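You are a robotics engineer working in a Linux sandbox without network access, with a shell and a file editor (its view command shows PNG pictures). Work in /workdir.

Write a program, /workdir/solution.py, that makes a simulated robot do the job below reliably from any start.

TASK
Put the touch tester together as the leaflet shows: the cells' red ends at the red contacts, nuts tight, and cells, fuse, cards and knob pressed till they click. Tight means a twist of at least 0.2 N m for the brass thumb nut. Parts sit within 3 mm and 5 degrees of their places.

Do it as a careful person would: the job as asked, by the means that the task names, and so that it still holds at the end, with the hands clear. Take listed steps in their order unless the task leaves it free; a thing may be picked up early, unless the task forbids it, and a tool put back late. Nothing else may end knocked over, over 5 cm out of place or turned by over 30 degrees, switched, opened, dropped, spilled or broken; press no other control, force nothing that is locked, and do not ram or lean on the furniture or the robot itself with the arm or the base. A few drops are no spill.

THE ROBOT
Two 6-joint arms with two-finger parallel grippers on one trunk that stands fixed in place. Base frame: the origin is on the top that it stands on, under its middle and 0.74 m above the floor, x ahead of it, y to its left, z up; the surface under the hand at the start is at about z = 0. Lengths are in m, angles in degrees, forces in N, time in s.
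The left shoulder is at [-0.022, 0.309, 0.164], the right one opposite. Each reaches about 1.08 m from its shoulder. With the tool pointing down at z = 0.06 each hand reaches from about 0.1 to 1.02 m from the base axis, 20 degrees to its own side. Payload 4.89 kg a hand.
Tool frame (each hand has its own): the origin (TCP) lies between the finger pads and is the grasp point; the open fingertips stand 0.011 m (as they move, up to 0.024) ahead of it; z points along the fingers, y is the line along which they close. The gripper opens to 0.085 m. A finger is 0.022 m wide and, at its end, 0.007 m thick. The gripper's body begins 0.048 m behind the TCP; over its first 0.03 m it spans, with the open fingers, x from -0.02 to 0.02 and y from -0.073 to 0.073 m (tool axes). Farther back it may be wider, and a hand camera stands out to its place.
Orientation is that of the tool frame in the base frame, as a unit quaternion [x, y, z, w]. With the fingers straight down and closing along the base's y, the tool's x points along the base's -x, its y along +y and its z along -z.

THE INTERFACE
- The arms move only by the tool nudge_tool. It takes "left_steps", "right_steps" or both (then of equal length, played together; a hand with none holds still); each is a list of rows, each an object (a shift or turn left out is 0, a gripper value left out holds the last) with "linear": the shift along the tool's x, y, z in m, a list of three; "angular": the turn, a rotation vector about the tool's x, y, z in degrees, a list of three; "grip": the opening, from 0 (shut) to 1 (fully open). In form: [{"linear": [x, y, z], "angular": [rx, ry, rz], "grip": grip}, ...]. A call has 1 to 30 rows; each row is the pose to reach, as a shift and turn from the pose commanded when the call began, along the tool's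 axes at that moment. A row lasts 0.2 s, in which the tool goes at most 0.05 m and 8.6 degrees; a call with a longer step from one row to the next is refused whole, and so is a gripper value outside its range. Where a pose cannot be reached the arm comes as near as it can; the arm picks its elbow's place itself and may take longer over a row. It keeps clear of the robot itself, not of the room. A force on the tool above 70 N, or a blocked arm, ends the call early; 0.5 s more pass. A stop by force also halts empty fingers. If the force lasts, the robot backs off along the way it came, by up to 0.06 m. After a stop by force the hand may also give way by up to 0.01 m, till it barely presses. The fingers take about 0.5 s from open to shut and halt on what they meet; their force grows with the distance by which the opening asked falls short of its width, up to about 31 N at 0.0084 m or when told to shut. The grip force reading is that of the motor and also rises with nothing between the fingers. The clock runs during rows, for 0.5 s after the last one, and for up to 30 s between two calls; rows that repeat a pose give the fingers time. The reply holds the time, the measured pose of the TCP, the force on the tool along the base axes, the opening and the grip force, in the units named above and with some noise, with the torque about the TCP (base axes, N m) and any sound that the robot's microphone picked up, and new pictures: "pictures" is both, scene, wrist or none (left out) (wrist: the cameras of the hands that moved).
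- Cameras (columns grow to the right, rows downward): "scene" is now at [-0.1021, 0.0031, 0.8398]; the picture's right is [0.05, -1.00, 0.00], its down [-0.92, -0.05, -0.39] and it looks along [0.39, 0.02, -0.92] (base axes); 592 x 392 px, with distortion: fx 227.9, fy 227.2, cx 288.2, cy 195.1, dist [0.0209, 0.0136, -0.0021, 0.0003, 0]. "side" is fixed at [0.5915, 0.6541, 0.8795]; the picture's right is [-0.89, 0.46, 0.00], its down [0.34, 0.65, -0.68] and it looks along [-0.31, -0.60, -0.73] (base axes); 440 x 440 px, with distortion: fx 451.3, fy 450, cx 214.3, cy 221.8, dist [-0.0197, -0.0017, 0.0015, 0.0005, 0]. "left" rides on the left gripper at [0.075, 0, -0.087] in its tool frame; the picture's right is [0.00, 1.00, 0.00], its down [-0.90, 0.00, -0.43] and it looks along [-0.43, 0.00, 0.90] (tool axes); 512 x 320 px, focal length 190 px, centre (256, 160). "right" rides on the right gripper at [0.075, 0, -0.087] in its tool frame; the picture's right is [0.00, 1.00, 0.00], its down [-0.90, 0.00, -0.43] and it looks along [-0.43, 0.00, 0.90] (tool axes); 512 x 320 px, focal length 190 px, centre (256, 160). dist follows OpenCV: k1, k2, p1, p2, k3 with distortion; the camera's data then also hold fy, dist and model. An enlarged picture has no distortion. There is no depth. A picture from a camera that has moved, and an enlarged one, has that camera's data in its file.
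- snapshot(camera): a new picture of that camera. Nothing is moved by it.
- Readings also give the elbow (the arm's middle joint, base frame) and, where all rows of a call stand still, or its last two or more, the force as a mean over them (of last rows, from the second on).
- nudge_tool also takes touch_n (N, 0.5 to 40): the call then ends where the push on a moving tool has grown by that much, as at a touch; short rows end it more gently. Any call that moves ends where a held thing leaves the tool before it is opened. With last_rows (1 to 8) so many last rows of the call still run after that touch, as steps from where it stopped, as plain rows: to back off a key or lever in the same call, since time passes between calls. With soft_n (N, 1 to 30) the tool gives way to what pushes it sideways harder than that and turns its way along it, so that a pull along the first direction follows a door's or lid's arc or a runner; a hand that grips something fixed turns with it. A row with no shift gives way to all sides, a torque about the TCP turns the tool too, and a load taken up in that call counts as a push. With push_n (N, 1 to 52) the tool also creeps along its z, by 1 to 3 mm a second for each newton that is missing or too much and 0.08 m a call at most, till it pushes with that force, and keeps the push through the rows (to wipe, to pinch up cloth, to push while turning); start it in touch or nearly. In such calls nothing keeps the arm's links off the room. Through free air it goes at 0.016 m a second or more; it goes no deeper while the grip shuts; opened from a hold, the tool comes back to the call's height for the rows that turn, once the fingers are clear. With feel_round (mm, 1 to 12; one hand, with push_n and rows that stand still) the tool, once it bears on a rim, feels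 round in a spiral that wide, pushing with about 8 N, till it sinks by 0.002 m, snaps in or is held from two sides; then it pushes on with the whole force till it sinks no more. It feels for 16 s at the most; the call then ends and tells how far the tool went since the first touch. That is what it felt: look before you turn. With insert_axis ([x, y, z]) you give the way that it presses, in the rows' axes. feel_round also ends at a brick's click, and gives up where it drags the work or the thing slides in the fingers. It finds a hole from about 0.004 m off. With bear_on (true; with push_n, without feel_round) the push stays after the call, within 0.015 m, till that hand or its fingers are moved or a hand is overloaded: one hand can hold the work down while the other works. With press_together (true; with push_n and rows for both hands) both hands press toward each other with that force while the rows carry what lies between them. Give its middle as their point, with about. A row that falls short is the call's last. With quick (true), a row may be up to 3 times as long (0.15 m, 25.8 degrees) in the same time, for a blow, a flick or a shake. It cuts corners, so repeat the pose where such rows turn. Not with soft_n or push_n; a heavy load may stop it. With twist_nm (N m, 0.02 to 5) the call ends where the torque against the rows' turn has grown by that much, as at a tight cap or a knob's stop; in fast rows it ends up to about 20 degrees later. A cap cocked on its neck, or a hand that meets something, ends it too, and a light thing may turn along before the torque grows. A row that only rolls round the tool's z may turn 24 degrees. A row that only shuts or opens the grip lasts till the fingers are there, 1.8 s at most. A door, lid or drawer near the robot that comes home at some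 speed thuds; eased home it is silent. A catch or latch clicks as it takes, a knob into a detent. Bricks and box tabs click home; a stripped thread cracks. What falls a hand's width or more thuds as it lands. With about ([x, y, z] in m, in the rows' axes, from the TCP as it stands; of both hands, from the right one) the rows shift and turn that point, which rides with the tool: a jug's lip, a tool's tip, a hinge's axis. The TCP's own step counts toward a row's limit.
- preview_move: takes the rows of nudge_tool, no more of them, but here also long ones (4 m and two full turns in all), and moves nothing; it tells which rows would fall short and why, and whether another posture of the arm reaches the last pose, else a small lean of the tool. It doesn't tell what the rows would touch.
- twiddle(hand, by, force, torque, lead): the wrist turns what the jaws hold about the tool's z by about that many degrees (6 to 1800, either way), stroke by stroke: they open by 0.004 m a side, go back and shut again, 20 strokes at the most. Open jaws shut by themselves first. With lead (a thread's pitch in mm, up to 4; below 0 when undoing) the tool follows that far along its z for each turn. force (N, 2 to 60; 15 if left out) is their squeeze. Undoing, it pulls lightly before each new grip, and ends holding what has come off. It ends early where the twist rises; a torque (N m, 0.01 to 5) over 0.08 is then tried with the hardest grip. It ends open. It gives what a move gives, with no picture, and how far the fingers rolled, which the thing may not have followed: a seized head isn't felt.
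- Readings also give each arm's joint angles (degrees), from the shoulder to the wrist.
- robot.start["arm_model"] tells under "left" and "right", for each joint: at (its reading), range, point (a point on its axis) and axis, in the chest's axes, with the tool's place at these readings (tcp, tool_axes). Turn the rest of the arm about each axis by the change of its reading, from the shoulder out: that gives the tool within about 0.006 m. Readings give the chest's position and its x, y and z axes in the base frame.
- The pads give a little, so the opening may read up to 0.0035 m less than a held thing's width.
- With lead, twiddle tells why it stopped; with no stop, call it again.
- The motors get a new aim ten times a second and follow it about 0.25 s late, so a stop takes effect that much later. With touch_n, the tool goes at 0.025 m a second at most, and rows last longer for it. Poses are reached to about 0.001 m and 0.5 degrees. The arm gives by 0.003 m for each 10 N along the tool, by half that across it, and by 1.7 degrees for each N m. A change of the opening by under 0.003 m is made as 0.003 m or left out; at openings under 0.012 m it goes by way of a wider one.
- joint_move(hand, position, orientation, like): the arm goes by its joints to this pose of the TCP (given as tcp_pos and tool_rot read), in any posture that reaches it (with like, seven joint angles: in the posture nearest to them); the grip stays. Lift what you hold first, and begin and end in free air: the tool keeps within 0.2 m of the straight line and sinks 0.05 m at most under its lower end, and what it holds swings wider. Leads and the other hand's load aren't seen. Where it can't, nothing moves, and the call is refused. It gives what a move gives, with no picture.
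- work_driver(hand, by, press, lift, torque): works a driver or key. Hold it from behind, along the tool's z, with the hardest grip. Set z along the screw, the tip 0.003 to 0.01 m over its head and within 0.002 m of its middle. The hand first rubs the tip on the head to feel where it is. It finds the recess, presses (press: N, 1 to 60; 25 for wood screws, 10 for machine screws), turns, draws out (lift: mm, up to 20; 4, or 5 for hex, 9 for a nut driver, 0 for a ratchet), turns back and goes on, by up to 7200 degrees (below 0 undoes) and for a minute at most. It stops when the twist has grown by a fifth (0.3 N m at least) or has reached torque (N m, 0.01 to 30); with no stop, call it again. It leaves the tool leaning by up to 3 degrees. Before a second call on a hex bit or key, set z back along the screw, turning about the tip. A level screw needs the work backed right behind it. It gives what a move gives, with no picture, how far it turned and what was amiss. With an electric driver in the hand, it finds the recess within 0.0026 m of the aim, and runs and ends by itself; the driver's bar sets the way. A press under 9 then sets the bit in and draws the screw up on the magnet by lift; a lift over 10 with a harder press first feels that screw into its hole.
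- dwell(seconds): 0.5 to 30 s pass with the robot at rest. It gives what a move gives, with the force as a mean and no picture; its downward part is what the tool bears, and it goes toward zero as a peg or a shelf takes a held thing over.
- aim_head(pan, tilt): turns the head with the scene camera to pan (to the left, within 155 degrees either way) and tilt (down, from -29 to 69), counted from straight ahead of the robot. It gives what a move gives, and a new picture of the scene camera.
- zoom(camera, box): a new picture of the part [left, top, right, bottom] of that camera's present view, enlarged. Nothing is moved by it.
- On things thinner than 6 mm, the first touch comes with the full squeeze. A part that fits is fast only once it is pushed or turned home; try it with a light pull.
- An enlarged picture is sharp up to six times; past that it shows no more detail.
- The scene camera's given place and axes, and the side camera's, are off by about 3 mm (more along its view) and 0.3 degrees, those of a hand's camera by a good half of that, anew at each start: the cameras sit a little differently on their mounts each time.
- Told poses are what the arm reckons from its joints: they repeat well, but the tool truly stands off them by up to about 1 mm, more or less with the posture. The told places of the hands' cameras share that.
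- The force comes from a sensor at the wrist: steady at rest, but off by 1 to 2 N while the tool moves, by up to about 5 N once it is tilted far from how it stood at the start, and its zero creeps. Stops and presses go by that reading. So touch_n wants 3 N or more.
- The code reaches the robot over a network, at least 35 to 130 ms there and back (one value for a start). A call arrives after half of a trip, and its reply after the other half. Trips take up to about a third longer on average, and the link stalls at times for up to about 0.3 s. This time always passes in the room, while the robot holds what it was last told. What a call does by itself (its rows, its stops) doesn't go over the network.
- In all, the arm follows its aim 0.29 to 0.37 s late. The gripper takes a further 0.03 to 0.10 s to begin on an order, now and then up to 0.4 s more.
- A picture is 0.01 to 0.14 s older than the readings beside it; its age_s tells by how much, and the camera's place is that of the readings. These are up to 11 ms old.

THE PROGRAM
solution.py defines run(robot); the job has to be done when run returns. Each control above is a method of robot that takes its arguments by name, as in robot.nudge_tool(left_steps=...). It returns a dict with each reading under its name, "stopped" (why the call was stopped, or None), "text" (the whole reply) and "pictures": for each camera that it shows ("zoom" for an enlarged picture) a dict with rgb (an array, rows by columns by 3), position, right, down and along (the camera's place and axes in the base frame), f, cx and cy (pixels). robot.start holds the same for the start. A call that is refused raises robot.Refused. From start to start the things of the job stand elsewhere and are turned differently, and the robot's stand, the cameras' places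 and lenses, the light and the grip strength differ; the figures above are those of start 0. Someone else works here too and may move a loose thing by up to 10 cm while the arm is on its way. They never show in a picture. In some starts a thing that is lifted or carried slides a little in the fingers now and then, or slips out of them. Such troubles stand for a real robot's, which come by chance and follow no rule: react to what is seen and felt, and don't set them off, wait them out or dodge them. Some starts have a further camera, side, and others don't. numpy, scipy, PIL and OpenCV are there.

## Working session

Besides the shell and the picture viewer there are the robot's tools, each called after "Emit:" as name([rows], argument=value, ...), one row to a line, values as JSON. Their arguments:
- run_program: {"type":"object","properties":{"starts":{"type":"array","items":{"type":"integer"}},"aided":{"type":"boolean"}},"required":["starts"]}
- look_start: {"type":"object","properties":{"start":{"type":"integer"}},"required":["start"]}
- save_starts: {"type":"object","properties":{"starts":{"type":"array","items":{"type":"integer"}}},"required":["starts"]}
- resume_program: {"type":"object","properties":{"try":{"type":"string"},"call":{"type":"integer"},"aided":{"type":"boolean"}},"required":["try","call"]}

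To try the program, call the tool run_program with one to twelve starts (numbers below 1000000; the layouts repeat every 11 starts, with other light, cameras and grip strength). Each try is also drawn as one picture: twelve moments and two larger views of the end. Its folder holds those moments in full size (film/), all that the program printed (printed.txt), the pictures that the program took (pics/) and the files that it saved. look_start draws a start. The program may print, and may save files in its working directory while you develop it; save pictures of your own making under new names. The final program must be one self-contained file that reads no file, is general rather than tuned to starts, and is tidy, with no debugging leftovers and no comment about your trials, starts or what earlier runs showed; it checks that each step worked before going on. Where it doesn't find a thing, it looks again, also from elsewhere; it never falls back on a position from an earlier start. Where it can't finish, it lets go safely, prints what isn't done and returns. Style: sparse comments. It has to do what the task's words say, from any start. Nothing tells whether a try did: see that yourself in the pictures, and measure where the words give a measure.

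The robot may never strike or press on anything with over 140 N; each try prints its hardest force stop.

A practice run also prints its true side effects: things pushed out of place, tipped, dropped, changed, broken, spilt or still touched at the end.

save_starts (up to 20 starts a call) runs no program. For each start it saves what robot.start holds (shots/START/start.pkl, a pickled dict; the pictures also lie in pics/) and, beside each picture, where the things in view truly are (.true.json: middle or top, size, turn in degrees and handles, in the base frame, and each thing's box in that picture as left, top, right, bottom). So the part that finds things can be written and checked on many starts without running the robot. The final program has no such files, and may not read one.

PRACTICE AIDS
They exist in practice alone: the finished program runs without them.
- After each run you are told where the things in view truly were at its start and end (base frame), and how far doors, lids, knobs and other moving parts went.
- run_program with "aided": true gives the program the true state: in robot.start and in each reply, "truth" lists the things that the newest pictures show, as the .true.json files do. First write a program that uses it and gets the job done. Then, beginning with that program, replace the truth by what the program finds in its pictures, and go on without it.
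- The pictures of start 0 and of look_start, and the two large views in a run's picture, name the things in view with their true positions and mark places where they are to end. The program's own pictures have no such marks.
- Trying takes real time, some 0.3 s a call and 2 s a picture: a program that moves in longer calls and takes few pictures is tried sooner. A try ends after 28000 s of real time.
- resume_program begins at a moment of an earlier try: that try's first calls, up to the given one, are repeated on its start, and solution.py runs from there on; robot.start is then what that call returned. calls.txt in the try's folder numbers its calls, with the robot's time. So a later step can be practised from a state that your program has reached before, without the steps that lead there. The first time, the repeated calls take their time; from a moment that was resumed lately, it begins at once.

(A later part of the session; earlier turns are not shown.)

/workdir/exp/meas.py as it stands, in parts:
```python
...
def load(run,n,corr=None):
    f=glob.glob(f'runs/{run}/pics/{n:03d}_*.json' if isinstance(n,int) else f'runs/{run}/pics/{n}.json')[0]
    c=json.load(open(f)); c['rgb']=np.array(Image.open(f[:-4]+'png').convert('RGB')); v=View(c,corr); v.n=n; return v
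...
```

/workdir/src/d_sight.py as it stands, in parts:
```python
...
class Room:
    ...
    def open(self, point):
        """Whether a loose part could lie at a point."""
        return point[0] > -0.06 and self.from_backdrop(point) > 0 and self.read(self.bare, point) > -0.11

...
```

View /workdir/v/c0.png

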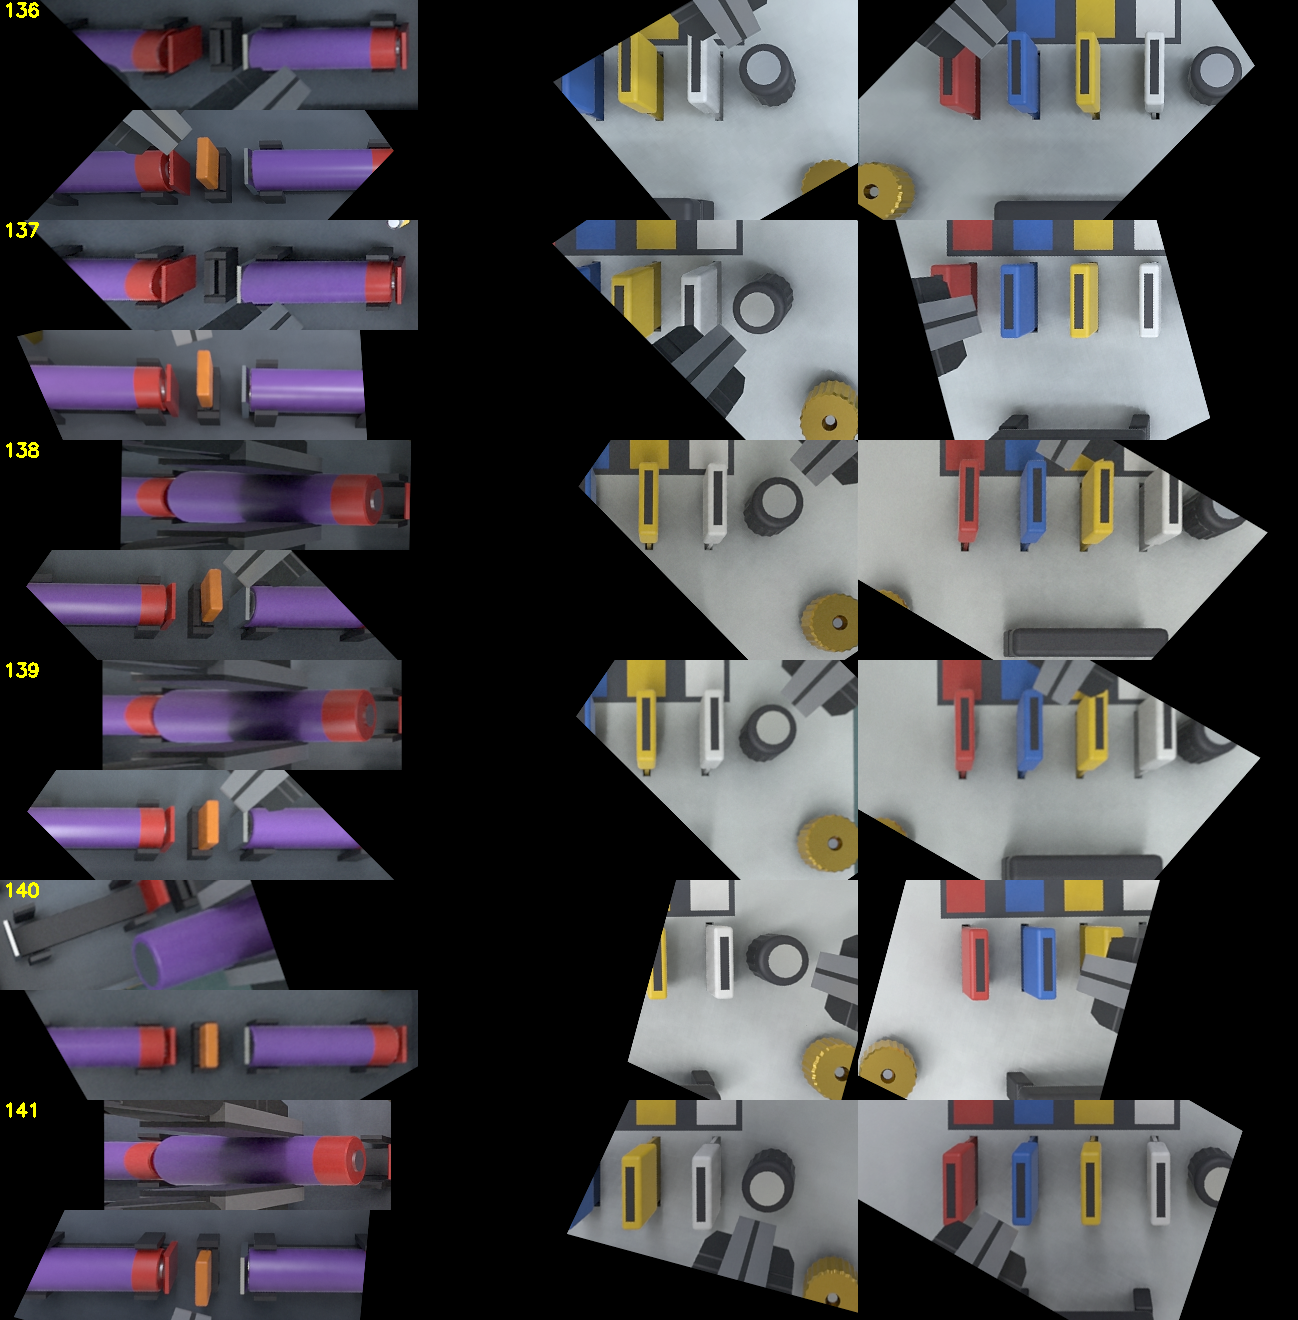

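View /workdir/v/c1.png

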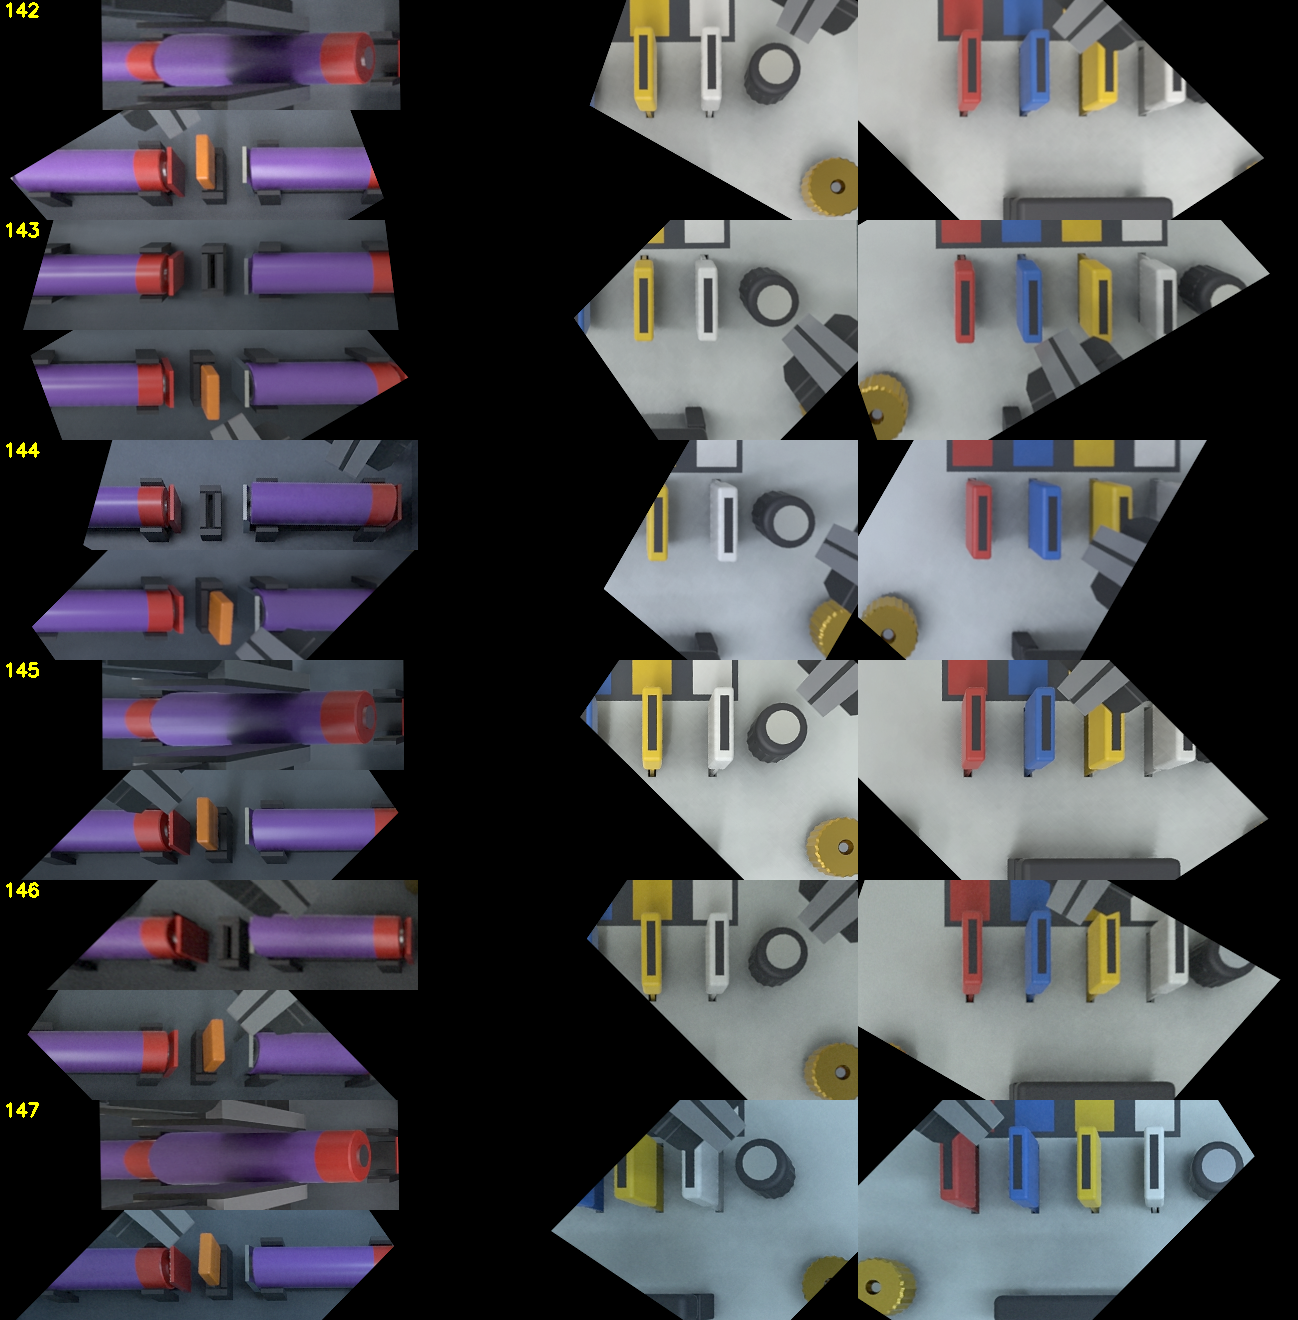

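```bash
cd /workdir && ls runs/057_start140; cat runs/057_start140/printed.txt; ls runs/057_start140/pics | tr '\n' ' ' | cut -c1-1500; echo; sed -n 150,260p runs/057_start140/calls.txt | cut -c1-150
```

```text
calls.txt
film
film.png
pics
printed.txt
solution.py
Trying again: the tester is no longer where it was.
Trying again: there is no way to the nut.
000_left.json 000_left.png 000_right.json 000_right.png 000_scene.json 000_scene.png 000_side.json 000_side.png 011_zoom.json 011_zoom.png 012_zoom.json 012_zoom.png 015_zoom.json 015_zoom.png 016_zoom.json 016_zoom.png 020_zoom.json 020_zoom.png 025_zoom.json 025_zoom.png 026_zoom.json 026_zoom.png 030_zoom.json 030_zoom.png 031_zoom.json 031_zoom.png 034_zoom.json 034_zoom.png 040_zoom.json 040_zoom.png 041_zoom.json 041_zoom.png 042_zoom.json 042_zoom.png 043_zoom.json 043_zoom.png 046_zoom.json 046_zoom.png 047_zoom.json 047_zoom.png 048_zoom.json 048_zoom.png 049_zoom.json 049_zoom.png 054_zoom.json 054_zoom.png 055_zoom.json 055_zoom.png 056_zoom.json 056_zoom.png 057_zoom.json 057_zoom.png 060_zoom.json 060_zoom.png 062_zoom.json 062_zoom.png 063_zoom.json 063_zoom.png 064_zoom.json 064_zoom.png 071_zoom.json 071_zoom.png 072_zoom.json 072_zoom.png 073_zoom.json 073_zoom.png 074_zoom.json 074_zoom.png 077_zoom.json 077_zoom.png 078_zoom.json 078_zoom.png 079_zoom.json 079_zoom.png 080_zoom.json 080_zoom.png 085_zoom.json 085_zoom.png 086_zoom.json 086_zoom.png 087_zoom.json 087_zoom.png 088_zoom.json 088_zoom.png 092_zoom.json 092_zoom.png 093_zoom.json 093_zoom.png 094_zoom.json 094_zoom.png 095_zoom.json 095_zoom.png 102_zoom.json 102_zoom.png 105_zoom.json 105_zoom.png 112_zoom.json 112_zoom.png 115_zoom.json 115_zoom.png 120_zoom.json 120_zoom.png 130_zoom.json 130_zoom.png 131_zoom.json 131_zoom.png 132_zoom.json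 132_zoom.png 133_zoom.json 133_zoom.png 136_zoom.js

150 190.2 s nudge_tool
151 192.5 s nudge_tool
152 194.9 s nudge_tool
153 195.0 s preview_move
154 198.8 s nudge_tool
155 198.9 s zoom
156 199.1 s preview_move
157 200.6 s nudge_tool
158 200.7 s zoom
159 201.5 s preview_move
160 202.8 s nudge_tool
161 204.3 s nudge_tool
162 204.4 s zoom
163 205.9 s nudge_tool
164 207.0 s nudge_tool
165 208.2 s nudge_tool
166 212.3 s nudge_tool
167 214.0 s nudge_tool
168 215.8 s nudge_tool
169 217.5 s nudge_tool
170 217.7 s preview_move
171 220.6 s nudge_tool
172 220.8 s zoom
173 222.3 s nudge_tool
174 223.6 s nudge_tool
175 228.9 s nudge_tool
176 231.4 s nudge_tool
177 232.5 s nudge_tool
178 234.9 s nudge_tool
179 236.8 s nudge_tool
180 237.1 s preview_move
181 240.6 s nudge_tool
182 241.7 s nudge_tool
183 241.8 s zoom
184 242.1 s preview_move
185 243.6 s nudge_tool
186 243.7 s zoom
187 246.3 s nudge_tool
188 246.4 s preview_move
189 250.9 s nudge_tool
190 251.1 s zoom
191 252.5 s nudge_tool
192 253.8 s nudge_tool
193 256.5 s nudge_tool
194 258.9 s nudge_tool
195 261.0 s nudge_tool
196 261.2 s preview_move
197 266.8 s nudge_tool
198 266.9 s zoom
199 267.1 s preview_move
200 268.8 s nudge_tool
201 269.0 s zoom
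202 269.8 s preview_move
203 271.1 s nudge_tool
204 272.7 s nudge_tool
205 272.8 s zoom
206 274.3 s nudge_tool
207 275.4 s nudge_tool
208 276.6 s nudge_tool
209 280.0 s nudge_tool
210 281.7 s nudge_tool
211 283.4 s nudge_tool
212 285.2 s nudge_tool
213 285.3 s preview_move
214 288.4 s nudge_tool
215 288.6 s zoom
216 290.1 s nudge_tool
217 291.4 s nudge_tool
218 296.3 s nudge_tool
219 299.3 s nudge_tool
220 300.4 s nudge_tool
221 302.6 s nudge_tool
222 304.5 s nudge_tool
223 304.7 s preview_move
224 306.6 s nudge_tool
225 306.8 s zoom
226 307.0 s preview_move
227 308.5 s nudge_tool
228 308.6 s zoom
229 312.1 s nudge_tool
230 312.3 s preview_move
231 313.6 s nudge_tool
232 313.8 s zoom
233 315.2 s nudge_tool
234 316.5 s nudge_tool
235 319.2 s nudge_tool
236 321.6 s nudge_tool
237 323.7 s nudge_tool
238 325.8 s nudge_tool
239 326.0 s preview_move
240 330.7 s nudge_tool
241 330.8 s preview_move
242 335.9 s nudge_tool
243 336.1 s zoom
244 337.8 s nudge_tool
245 337.9 s zoom
246 339.5 s nudge_tool
247 339.6 s zoom
248 340.8 s nudge_tool
249 343.0 s nudge_tool
250 344.7 s nudge_tool
251 346.4 s nudge_tool
252 347.8 s nudge_tool
253 347.9 s preview_move
254 353.2 s nudge_tool
255 354.4 s nudge_tool
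256 354.5 s preview_move
257 357.6 s nudge_tool
258 357.7 s zoom
259 357.9 s preview_move
260 359.4 s nudge_tool
```

View /workdir/runs/057_start140/film.png

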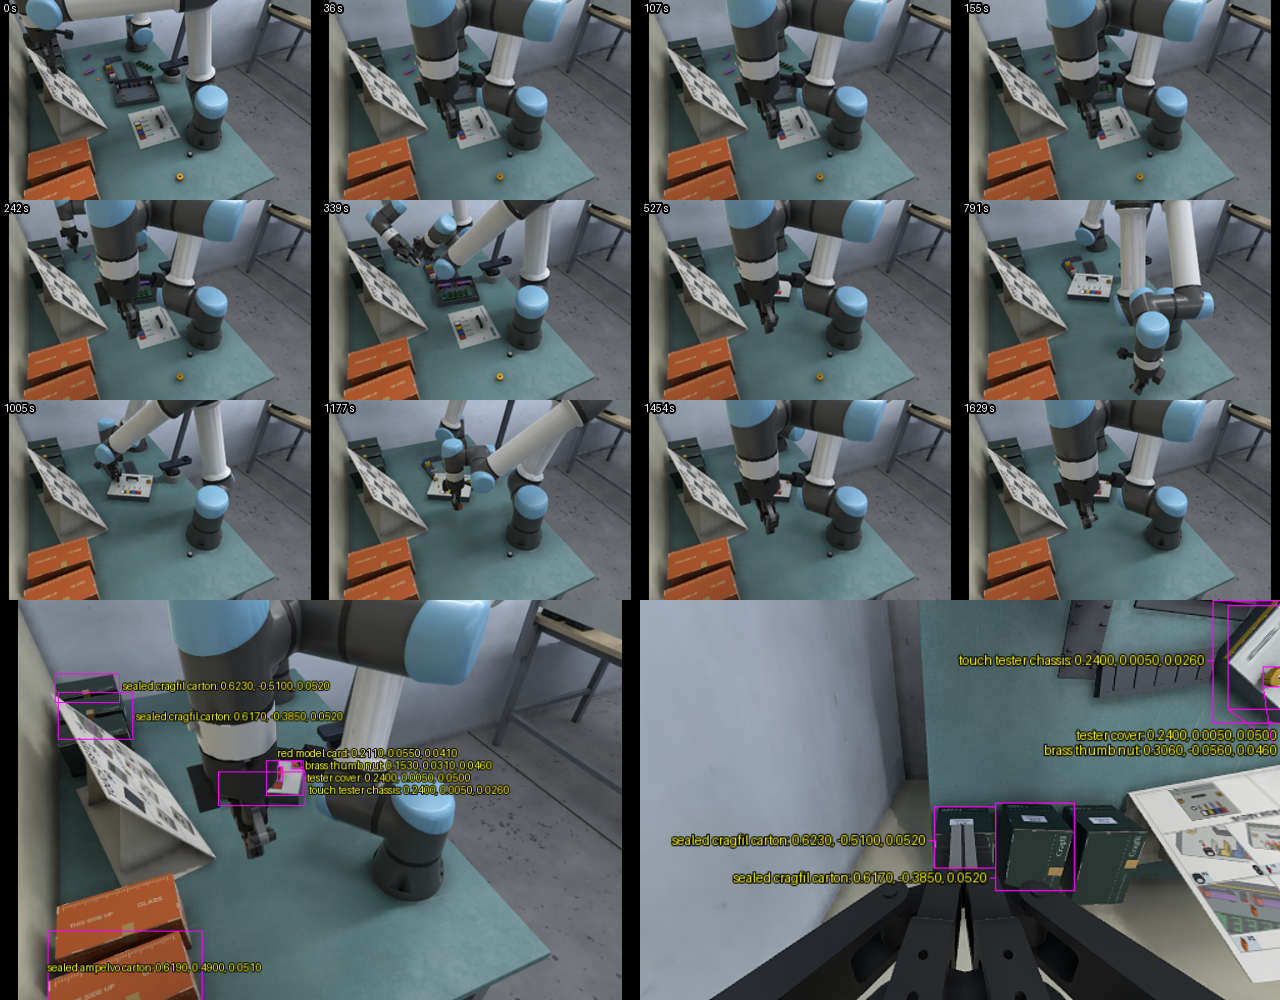

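```bash
cd /workdir && cat mont.py; ls runs/057_start140/pics | grep png | sed 's/_zoom.png//' | tr '\n' ' '; echo; sed -n 260,420p runs/057_start140/calls.txt | awk '{printf "%s:%s:%s ",$1,$2,substr($4,1,4)}'
```

```text
import sys,glob
from PIL import Image,ImageDraw
def mont(fs,out,cols=3,scale=1.0,gamma=1.0):
    ims=[Image.open(f).convert('RGB') if isinstance(f,str) else f for f in fs]
    w=int(max(i.width for i in ims)*scale);h=int(max(i.height for i in ims)*scale)
    W=Image.new('RGB',(w*min(cols,len(ims)),h*((len(ims)+cols-1)//cols)))
    for k,(f,im) in enumerate(zip(fs,ims)):
        if gamma!=1: im=im.point(lambda v:int(255*(v/255)**gamma))
        im=im.resize((int(im.width*scale),int(im.height*scale)),Image.LANCZOS)
        if isinstance(f,str): ImageDraw.Draw(im).text((2,2),f.split('/')[-1][:-4],fill=(255,255,0))
        W.paste(im,((k%cols)*w,(k//cols)*h))
    W.save(out)
if __name__=='__main__':
    # mont.py RUN nums(comma/ranges) [cols scale gamma]
    run=sorted(glob.glob(f'runs/{int(sys.argv[1]):03d}_*'))[0] if '_' not in sys.argv[1] else 'runs/'+sys.argv[1]
    ns=[]
    for p in sys.argv[2].split(','):
        a=p.split('-'); ns+=list(range(int(a[0]),int(a[-1])+1))
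    fs=[f for n in ns for f in sorted(glob.glob(f'{run}/pics/{n:03d}_*.png'))]
    a=sys.argv[3:]
    mont(fs,'v/m.png',int(a[0]) if a else 3,float(a[1]) if len(a)>1 else 1,float(a[2]) if len(a)>2 else 1)
000_left.png 000_right.png 000_scene.png 000_side.png 011 012 015 016 020 025 026 030 031 034 040 041 042 043 046 047 048 049 054 055 056 057 060 062 063 064 071 072 073 074 077 078 079 080 085 086 087 088 092 093 094 095 102 105 112 115 120 130 131 132 133 136 137 138 139 143 144 145 146 155 156 157 158 162 165 170 179 182 187 198 211 214 218 227 230 235 246 257 260 264 276 278 281 293 297 301 312 322 326 330 331 332 333 341 342 343 344 348 349 350 351 355 356 357 358 369 370 371 372 375 376 377 378 388 389 390 391 395 396 397 398 404 405 406 407 410 411 412 413 417 418 419 420 428 429 430 431 434 437 446 449 453 462 465 469 480 483 491 493 501 503 511 513 520 522 525 529 533 541 544 548 558 561 565 574 577 581 594 596 604 606 614 616 623 625 633 635 641 644 649 652 659 668 678 681 685 697 699 701 712 715 719 729 740 743 747 755 758 762 772 783 786 790 798 801 805 815 825 828 835 838 843 844 845 846 849 850 851 852 855 858 862 871 874 879 889 903 906 910 920 927 930 934 942 945 949 959 970 
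260:359.4:nudg 261:360.5:nudg 262:360.6:zoom 263:361.4:prev 264:362.7:nudg 265:364.4:nudg 266:364.6:zoom 267:365.9:nudg 268:367.1:nudg 269:368.2:nudg 270:370.6:nudg 271:372.3:nudg 272:374.1:nudg 273:375.8:nudg 274:376.0:prev 275:378.5:nudg 276:378.6:zoom 277:380.1:nudg 278:381.4:nudg 279:385.8:nudg 280:389.0:nudg 281:390.1:nudg 282:392.5:nudg 283:394.2:nudg 284:394.4:prev 285:396.6:nudg 286:396.7:zoom 287:396.9:prev 288:398.8:nudg 289:398.9:zoom 290:401.2:nudg 291:401.4:prev 292:403.9:nudg 293:404.0:zoom 294:404.1:zoom 295:404.3:zoom 296:404.4:zoom 297:405.9:nudg 298:407.2:nudg 299:409.9:nudg 300:412.4:nudg 301:415.1:nudg 302:415.2:prev 303:419.3:nudg 304:419.4:zoom 305:419.6:zoom 306:419.7:zoom 307:419.9:zoom 308:420.1:prev 309:422.6:nudg 310:422.8:zoom 311:422.9:zoom 312:423.1:zoom 313:423.2:zoom 314:424.1:prev 315:425.8:nudg 316:427.0:nudg 317:427.1:zoom 318:427.2:zoom 319:427.4:zoom 320:427.5:zoom 321:429.0:nudg 322:430.1:nudg 323:431.3:nudg 324:432.7:nudg 325:450.0:nudg 326:451.3:nudg 327:451.5:prev 328:453.4:nudg 329:454.5:nudg 330:454.7:zoom 331:454.8:zoom 332:454.9:zoom 333:455.0:zoom 334:455.3:prev 335:458.0:nudg 336:458.1:zoom 337:458.3:zoom 338:458.4:zoom 339:458.6:zoom 340:460.5:dwel 341:461.7:dwel 342:461.8:prev 343:467.4:nudg 344:468.5:nudg 345:468.7:prev 346:472.6:nudg 347:473.9:nudg 348:474.0:zoom 349:474.1:zoom 350:474.2:zoom 351:474.4:zoom 352:474.7:prev 353:476.4:nudg 354:477.6:nudg 355:477.7:zoom 356:477.8:zoom 357:477.9:zoom 358:478.1:zoom 359:478.7:prev 360:482.8:nudg 361:483.1:prev 362:487.8:nudg 363:488.9:nudg 364:489.0:zoom 365:489.1:zoom 366:489.2:zoom 367:489.4:zoom 368:489.7:prev 369:492.4:nudg 370:492.5:zoom 371:492.6:zoom 372:492.8:zoom 373:492.9:zoom 374:493.9:prev 375:495.6:nudg 376:496.7:nudg 377:496.9:zoom 378:497.0:zoom 379:497.1:zoom 380:497.3:zoom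 381:498.7:nudg 382:499.8:nudg 383:500.9:nudg 384:504.8:nudg 385:506.5:nudg 386:508.2:nudg 387:508.4:zoom 388:508.5:zoom 389:508.7:zoom 390:508.8:zoom 391:509.2:prev 392:512.1:nudg 393:512.2:zoom 394:512.4:prev 395:514.0:nudg 396:514.1:zoom 397:517.0:prev 398:521.1:nudg 399:522.9:nudg 400:527.5:dwel 401:528.6:dwel 402:528.8:prev 403:534.1:nudg 404:534.3:zoom 405:534.5:prev 406:537.6:nudg 407:537.7:zoom 408:542.4:nudg 409:542.5:prev 410:545.5:nudg 411:545.6:zoom 412:547.0:nudg 413:548.4:nudg 414:551.2:nudg 415:553.5:nudg 416:555.9:nudg 417:556.1:prev 418:559.6:nudg 419:559.7:zoom 420:559.9:prev 
```

```bash
cd /workdir && python mont.py 057_start140 281,293,297,301,312,322,326,330-333,341-344,348-351,355-358,369-372,375-378 5 0.5 0.8
```

```text
(no output)
```

View /workdir/v/m.png

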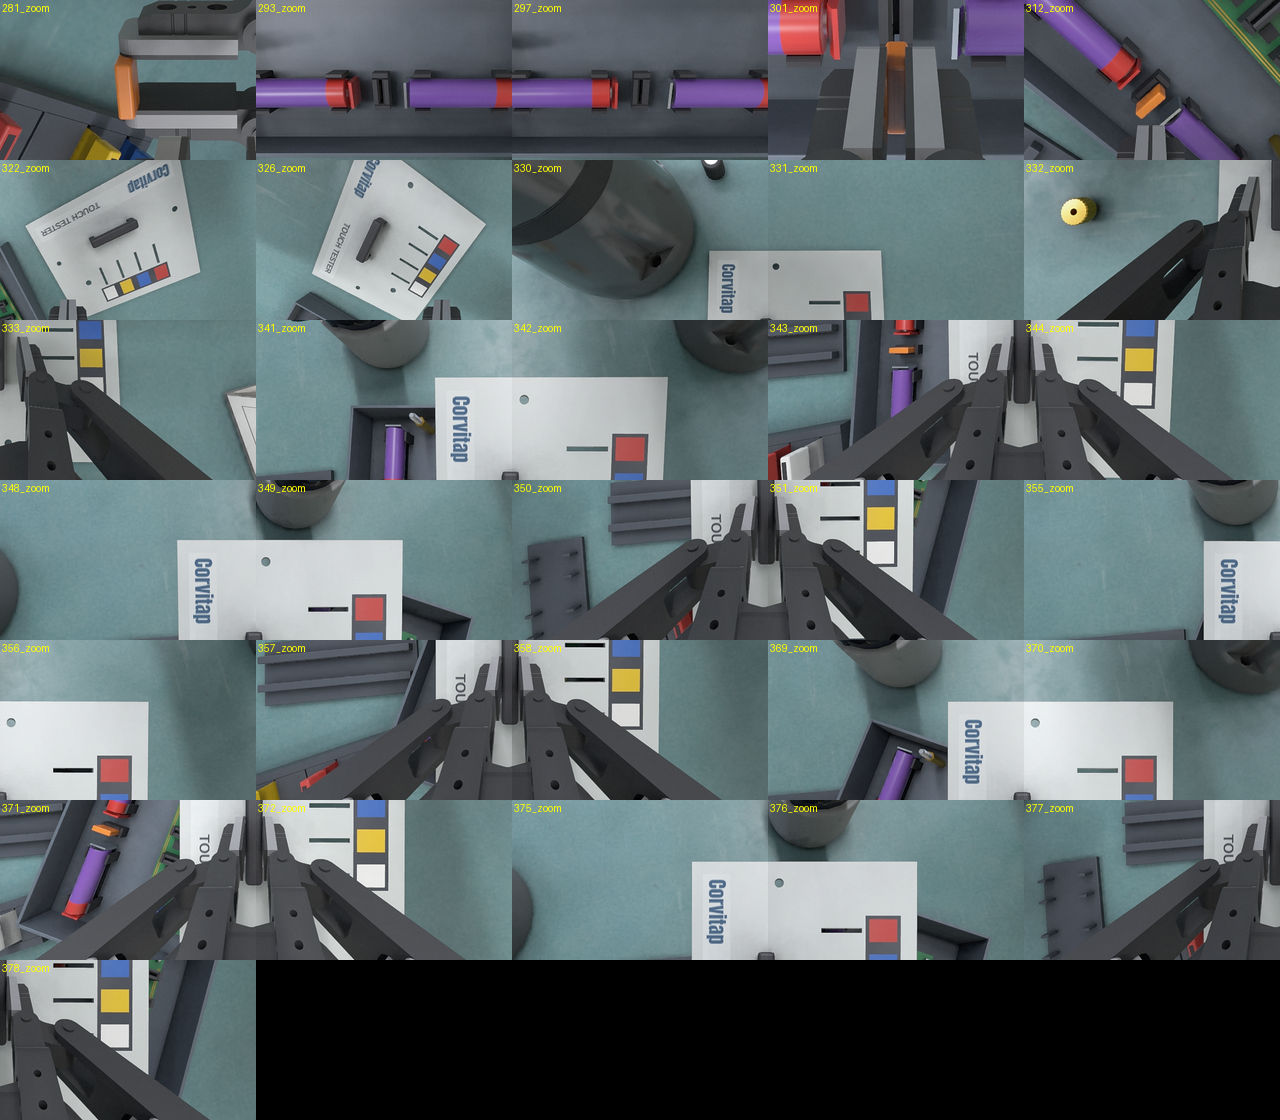

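```bash
cd /workdir; python - <<'E'
import json,numpy as np
for n in (333,341,348,355):
    c=json.load(open(f'runs/057_start140/pics/{n:03d}_zoom.json')); print(n,{k:(np.round(v,4).tolist() if not isinstance(v,str) else v) for k,v in c.items() if k in('position','right','down','along')})
E
grep -n "COVER_SEAT\|DECK =\|DECK,\|STUDS" src/b_parts.py | head; grep -n "def cover" -A 22 src/b_parts.py; grep -n "def chassis" -A 25 src/b_parts.py
```

```text
333 {'position': [0.2067, 0.2992, 0.1946], 'right': [0.998, -0.064, -0.0005], 'down': [-0.0639, -0.995, -0.0776], 'along': [0.0044, 0.0775, -0.997]}
341 {'position': [0.2268, 0.112, 0.2171], 'right': [0.1823, 0.9833, -0.0032], 'down': [0.9804, -0.182, -0.0748], 'along': [-0.0741, 0.0105, -0.9972]}
348 {'position': [0.1908, -0.0859, 0.2178], 'right': [0.1807, 0.9835, 0.0059], 'down': [0.9806, -0.1796, -0.0782], 'along': [-0.0758, 0.0199, -0.9969]}
355 {'position': [0.2078, 0.0132, 0.2142], 'right': [0.1867, 0.9824, -0.0022], 'down': [0.9802, -0.1864, -0.0662], 'along': [-0.0655, 0.0103, -0.9978]}
5:STUDS = ((-88, -20), (88, -20))
10:COVER_SEAT = at(0, 0, 36)
11:DECK = 39.0
37:    return [lathe(x, y, [(3.05, 36.3), (3.05, 49.3), (1.85, 51.3)], 16) for x, y in STUDS]
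67:    marks = [ring(x, y, 3.37, 3.1) for x, y in STUDS] + [ring(*SHAFT, 4.5, 3.1), rect(-62, 46, 49.1, 77, 3.1)]
66:def cover_pieces():
67-    marks = [ring(x, y, 3.37, 3.1) for x, y in STUDS] + [ring(*SHAFT, 4.5, 3.1), rect(-62, 46, 49.1, 77, 3.1)]
68-    for x in SLOTS:
69-        marks += [rect(x - 1.8, x + 1.8, 13.9, 46.1, 3.1), rect(x - 9.2, x + 9.2, 51.9, 74.2, 3.1)]
70-    handle = [rounded(-31.8, 31.8, -35.8, -24.2, 17, 28, 3)]
71-    handle += [rounded(x - 4, x + 4, -36, -24, 0, 18, 1.5) for x in (-28, 28)]
72-    return [box(-105, 105, -90, 90, 0, 3.1)], marks, handle
73-
74-
75-def cell_piece(start, end):
76-    return lathe(0, 0, [(9.03, start), (9.03, end)], 32)[:, [2, 0, 1]]
77-
78-
79-def fuse_blades():
80-    blade = np.vstack([rect(-t, t, -w, w, z) for t, w, z in ((0.4, 2.8, 7.7), (0.4, 2.8, 1.1), (0.12, 2.35, 0))])
81-    return [blade + (0, y, 0) for y in (-4.73, 4.73)]
82-
83-
84-def card_blade(foot):
85-    return box(-0.85, 0.85, -15, 15, foot, 26.5)
86-
87-
88-def pin_end(r, foot, shoulder, top):
31:def chassis_walls():
32-    return [box(-105, 105, -90, -87, 0, 36), box(-105, 105, 87, 90, 0, 36),
33-            box(-105, -102, -90, 90, 0, 36), box(102, 105, -90, 90, 0, 36)]
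34-
35-
36-def studs():
37-    return [lathe(x, y, [(3.05, 36.3), (3.05, 49.3), (1.85, 51.3)], 16) for x, y in STUDS]
38-
39-
40:def chassis_shape():
41-    solids = chassis_walls() + funnel(0, -52, (5, 12), (1.1, 8), (2.25, 9.15), 8, 16.5, 17.9)
42-    smooth = studs()
43-    for k in (-1, 1):
44-        solids.append(lathe(88 * k, -20, [(4.85, 8), (4.85, 36.3)], 6))
45-        solids += [lathe(68 * k, y, [(3.95, 8), (3.95, 16)], 6) for y in (12, 48)]
46-        smooth.append(lathe(68 * k, 48, [(1.2, 16), (1.2, 21), (0.7, 23)], 8))
47-    for x, y in CELL_BAYS:
48-        solids.append(box(x - 32.8, x + 32.8, y - 6.8, y + 6.8, 8, 12))
49-        contact = wedge([(32.8, 8), (36.2, 8), (36.2, 27), (34.5, 27), (32.8, 24)], (-8, 8))
50-        clip = wedge([(9.5, 8), (12.55, 8), (12.55, 23.75), (10.65, 23.75), (9.5, 22.5)], (20, 30))[:, [1, 0, 2]]
51-        solids += [contact * (k, 1, 1) + (x, y, 0) for k in (-1, 1)]
52-        solids += [clip * (k, j, 1) + (x, y, 0) for k in (-1, 1) for j in (-1, 1)]
53-    return Shape(solids, smooth=smooth, hiding=[box(-105, 105, -90, 90, 0, 8)])
54-
55-
56-def board_shape():
57-    solids = [box(-75, 75, -25, 25, 0, 1.7)]
58-    marks = [ring(68 * k, 18, 2.27, 1.7) for k in (-1, 1)]
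59-    marks += [rect(-58, 50, y - 0.4, y + 0.4, 1.7) for y in (-22.27, -20.54, 20.54, 22.27)]
60-    for x in SLOTS:
61-        solids += funnel(x, 0, (4.55, 19.05), (1.1, 15.4), (2.34, 16.55), 1.7, 10.5, 11.7)
62-    smooth = [rounded(53, 67, -7, 7, 0.7, 13.6, 0.8), lathe(60, 0, [(2.95, 13.6), (2.95, 34.2), (1.9, 35.8)], 16)]
63-    return Shape(solids, marks, smooth)
64-
65-
```

```bash
cd /workdir && cat > solution.py <<'E'
import numpy as np
from scipy.spatial.transform import Rotation
def run(robot):
    s = robot.start
    def show(r, tag):
        t = [(x.get('name'), x.get('middle'), x.get('turn', x.get('turn_deg'))) for x in r.get('truth', []) if 'chassis' in str(x.get('name')) or 'cover' in str(x.get('name'))]
        print(tag, np.round(r['left_tcp_pos'], 4), np.round(r['left_ft_force'], 1), np.round(r['left_moment'], 2), t)
    r = robot.dwell(seconds=0.5)
    R = Rotation.from_quat(r['left_tool_rot']).as_matrix()
    d = R.T @ np.array([-0.036, -0.198, 0]) / 10
    for k in range(10):
        r = robot.nudge_tool(left_steps=[dict(linear=d.tolist())], pictures='both')
        if k == 0: print(r['truth'][0])
        show(r, k)
E
```

```text
(no output)
```

Emit:
resume_program(try="057_start140", call=307, aided=true)

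```text
start 140: the program ran to its end; ended at 430 s after 11 calls; force stops 0; side effects: touch cover is still touched; picture: runs/058_start140/film.png
truly, at the start (base frame, m): touch tester chassis middle [0.229, 0.039, 0.026], turned -10.0 degrees; main board middle [0.096, -0.174, 0.02], turned 117.0 degrees; tester cover middle [0.234, 0.279, 0.014], turned -94.0 degrees; cell middle [0.401, -0.417, 0.009], turned -133.0 degrees; cell middle [0.416, -0.243, 0.009], turned 23.0 degrees; fuse middle [0.383, -0.155, 0.003], turned -159.0 degrees; brass thumb nut middle [0.01, 0.276, 0.007], turned 50.0 degrees; brass thumb nut middle [0.243, 0.55, 0.007], turned -168.0 degrees; round knob middle [0.161, 0.482, 0.008], turned 78.0 degrees; red model card middle [0.308, -0.143, 0.026], turned -90.0 degrees; blue model card middle [0.308, -0.239, 0.026], turned -90.0 degrees; yellow model card middle [0.308, -0.207, 0.026], turned -90.0 degrees; white model card middle [0.308, -0.111, 0.026], turned -90.0 degrees; sealed cragfil carton middle [0.621, -0.255, 0.052], turned -89.0 degrees; sealed cragfil carton middle [0.617, -0.385, 0.052], turned -93.0 degrees; tester leaflet middle [0.56, 0.04, 0.133], turned -78.0 degrees
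truly, at the end (base frame, m): touch tester chassis middle [0.233, 0.022, 0.026], turned -19.0 degrees; main board middle [0.243, 0.05, 0.034], turned -19.0 degrees; tester cover middle [0.211, -0.06, 0.074], turned -10.0 degrees; cell middle [0.265, -0.044, 0.021], turned -19.0 degrees; cell middle [0.166, -0.01, 0.021], turned -19.0 degrees; fuse middle [0.215, -0.027, 0.021], turned -19.0 degrees; brass thumb nut middle [0.01, 0.276, 0.007], turned 50.0 degrees; brass thumb nut middle [0.243, 0.55, 0.007], turned -168.0 degrees; round knob middle [0.161, 0.482, 0.008], turned 78.0 degrees; red model card middle [0.306, -0.151, 0.026], turned -89.0 degrees; blue model card middle [0.308, -0.247, 0.026], turned -89.0 degrees; yellow model card middle [0.307, -0.215, 0.026], turned -89.0 degrees; white model card middle [0.305, -0.119, 0.026], turned -89.0 degrees; ribbed board rest middle [0.188, -0.174, 0.007], turned -95.0 degrees; slotted card holder middle [0.307, -0.183, 0.009], turned -89.0 degrees; cell rest middle [0.253, -0.325, 0.007], turned -90.0 degrees
{'name': 'touch tester chassis', 'centre': [0.229, 0.039, 0.026], 'size': [0.21, 0.18, 0.051], 'yaw': -10.0, 'tilt': 0, 'foot_top_z': [0.0, 0.051]}
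0 [0.2436 0.0884 0.1034] [ 0.5 -0.3 -3.1] [0.   0.03 0.01] [('touch tester chassis', None, None), ('tester cover', None, None)]
1 [0.2399 0.0705 0.1027] [ 0.6  6.7 -4.5] [0.38 0.1  0.54] [('touch tester chassis', None, None), ('tester cover', None, None)]
2 [0.2368 0.0511 0.1029] [ 0.9  9.5 -2.9] [ 0.47 -0.03  0.77] [('touch tester chassis', None, None), ('tester cover', None, None)]
3 [0.2335 0.0287 0.1029] [ 0.3 -0.3 -3. ] [0.   0.03 0.01] [('touch tester chassis', None, None), ('tester cover', None, None)]
4 [0.2297 0.0089 0.1027] [ 0.5 -0.9 -2.1] [ 0.   -0.04 -0.05] [('touch tester chassis', None, None), ('tester cover', None, None)]
5 [ 0.2259 -0.0108  0.1028] [ 0.5 -0.1 -0.6] [ 0.05 -0.14  0.03] [('touch tester chassis', None, None), ('tester cover', None, None)]
6 [ 0.2222 -0.0305  0.1028] [-0.5  0.2 -0.3] [ 0.06 -0.27  0.04] [('touch tester chassis', None, None), ('tester cover', None, None)]
7 [ 0.2193 -0.0502  0.1024] [ 1.2  0.  -1.1] [ 0.04 -0.21  0.01] [('touch tester chassis', None, None), ('tester cover', None, None)]
8 [ 0.2152 -0.0703  0.1023] [ 0.6 -0.1 -0.4] [ 0.14 -0.16  0.03] [('touch tester chassis', None, None), ('tester cover', None, None)]
9 [ 0.2117 -0.0897  0.1018] [ 1.1 -0.8 -1.3] [ 0.27 -0.16 -0.05] [('touch tester chassis', None, None), ('tester cover', None, None)]
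```

```bash
cd /workdir && cat > solution.py <<'E'
import numpy as np
def run(robot):
    r = robot.nudge_tool(left_steps=[dict(linear=[0,0,0])]*2, pictures='both')
    print(r['left_tcp_pos'], r['left_tool_rot'], r['left_gripper_width'], r['left_ft_force'], r['left_moment'])
    print([x for x in r['truth'] if 'cover' in x['name']])
E
```

```text
(no output)
```

Emit:
resume_program(try="057_start140", call=307, aided=true)

```text
start 140: the program ran to its end; ended at 421 s after 1 calls; force stops 0; side effects: touch cover is still touched; picture: runs/059_start140/film.png
truly, at the start (base frame, m): touch tester chassis middle [0.229, 0.039, 0.026], turned -10.0 degrees; main board middle [0.096, -0.174, 0.02], turned 117.0 degrees; tester cover middle [0.234, 0.279, 0.014], turned -94.0 degrees; cell middle [0.401, -0.417, 0.009], turned -133.0 degrees; cell middle [0.416, -0.243, 0.009], turned 23.0 degrees; fuse middle [0.383, -0.155, 0.003], turned -159.0 degrees; brass thumb nut middle [0.01, 0.276, 0.007], turned 50.0 degrees; brass thumb nut middle [0.243, 0.55, 0.007], turned -168.0 degrees; round knob middle [0.161, 0.482, 0.008], turned 78.0 degrees; red model card middle [0.308, -0.143, 0.026], turned -90.0 degrees; blue model card middle [0.308, -0.239, 0.026], turned -90.0 degrees; yellow model card middle [0.308, -0.207, 0.026], turned -90.0 degrees; white model card middle [0.308, -0.111, 0.026], turned -90.0 degrees; sealed cragfil carton middle [0.621, -0.255, 0.052], turned -89.0 degrees; sealed cragfil carton middle [0.617, -0.385, 0.052], turned -93.0 degrees; tester leaflet middle [0.56, 0.04, 0.133], turned -78.0 degrees
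truly, at the end (base frame, m): touch tester chassis middle [0.229, 0.039, 0.026], turned -10.0 degrees; main board middle [0.235, 0.068, 0.034], turned -10.0 degrees; tester cover middle [0.247, 0.138, 0.076], turned -11.0 degrees; cell middle [0.271, -0.022, 0.021], turned -11.0 degrees; cell middle [0.169, -0.003, 0.021], turned -10.0 degrees; fuse middle [0.22, -0.012, 0.021], turned -11.0 degrees; brass thumb nut middle [0.01, 0.276, 0.007], turned 50.0 degrees; brass thumb nut middle [0.243, 0.55, 0.007], turned -168.0 degrees; round knob middle [0.161, 0.482, 0.008], turned 78.0 degrees; red model card middle [0.308, -0.143, 0.026], turned -90.0 degrees; blue model card middle [0.308, -0.239, 0.026], turned -90.0 degrees; yellow model card middle [0.308, -0.207, 0.026], turned -90.0 degrees; white model card middle [0.308, -0.111, 0.026], turned -90.0 degrees; slotted card holder middle [0.308, -0.175, 0.009], turned -90.0 degrees; ribbed board rest middle [0.188, -0.174, 0.007], turned -95.0 degrees; tester leaflet middle [0.56, 0.04, 0.133], turned -78.0 degrees
[0.2475, 0.108, 0.1036] [0.089, 0.962, 0.021, -0.256] 0.0119 [0.3, -1.4, -2.4] [0.12, -0.02, -0.06]
[{'name': 'tester cover', 'centre': [0.247, 0.138, 0.076], 'size': [0.21, 0.18, 0.028], 'yaw': -11.0, 'tilt': 7, 'foot_top_z': [0.047, 0.104]}]
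```

Emit:
resume_program(try="057_start140", call=301, aided=true)

```text
start 140: the program ran to its end; ended at 416 s after 1 calls; force stops 0; side effects: touch cover is still touched; picture: runs/060_start140/film.png
truly, at the start (base frame, m): touch tester chassis middle [0.229, 0.039, 0.026], turned -10.0 degrees; main board middle [0.096, -0.174, 0.02], turned 117.0 degrees; tester cover middle [0.234, 0.279, 0.014], turned -94.0 degrees; cell middle [0.401, -0.417, 0.009], turned -133.0 degrees; cell middle [0.416, -0.243, 0.009], turned 23.0 degrees; fuse middle [0.383, -0.155, 0.003], turned -159.0 degrees; brass thumb nut middle [0.01, 0.276, 0.007], turned 50.0 degrees; brass thumb nut middle [0.243, 0.55, 0.007], turned -168.0 degrees; round knob middle [0.161, 0.482, 0.008], turned 78.0 degrees; red model card middle [0.308, -0.143, 0.026], turned -90.0 degrees; blue model card middle [0.308, -0.239, 0.026], turned -90.0 degrees; yellow model card middle [0.308, -0.207, 0.026], turned -90.0 degrees; white model card middle [0.308, -0.111, 0.026], turned -90.0 degrees; sealed cragfil carton middle [0.621, -0.255, 0.052], turned -89.0 degrees; sealed cragfil carton middle [0.617, -0.385, 0.052], turned -93.0 degrees; tester leaflet middle [0.56, 0.04, 0.133], turned -78.0 degrees
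truly, at the end (base frame, m): touch tester chassis middle [0.229, 0.039, 0.026], turned -10.0 degrees; main board middle [0.235, 0.068, 0.034], turned -10.0 degrees; tester cover middle [0.251, 0.28, 0.064], turned -94.0 degrees; cell middle [0.271, -0.022, 0.021], turned -11.0 degrees; cell middle [0.169, -0.003, 0.021], turned -10.0 degrees; fuse middle [0.22, -0.012, 0.021], turned -11.0 degrees; brass thumb nut middle [0.01, 0.276, 0.007], turned 50.0 degrees; brass thumb nut middle [0.243, 0.55, 0.007], turned -168.0 degrees; round knob middle [0.161, 0.482, 0.008], turned 78.0 degrees; red model card middle [0.308, -0.143, 0.026], turned -90.0 degrees; blue model card middle [0.308, -0.239, 0.026], turned -90.0 degrees; yellow model card middle [0.308, -0.207, 0.026], turned -90.0 degrees; white model card middle [0.308, -0.111, 0.026], turned -90.0 degrees; sealed cragfil carton middle [0.623, -0.51, 0.052], turned -88.0 degrees; sealed cragfil carton middle [0.617, -0.385, 0.052], turned -93.0 degrees; sealed ampelvo carton middle [0.611, 0.36, 0.051], turned -92.0 degrees
[0.2206, 0.2773, 0.0805] [0.704, 0.66, 0.189, -0.179] 0.0119 [0.1, -2.3, -5.4] [0.52, 0.05, 0.0]
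[{'name': 'tester cover', 'centre': [0.251, 0.28, 0.064], 'size': [0.21, 0.18, 0.028], 'yaw': -94.0, 'tilt': 0, 'foot_top_z': [0.049, 0.079]}]
```

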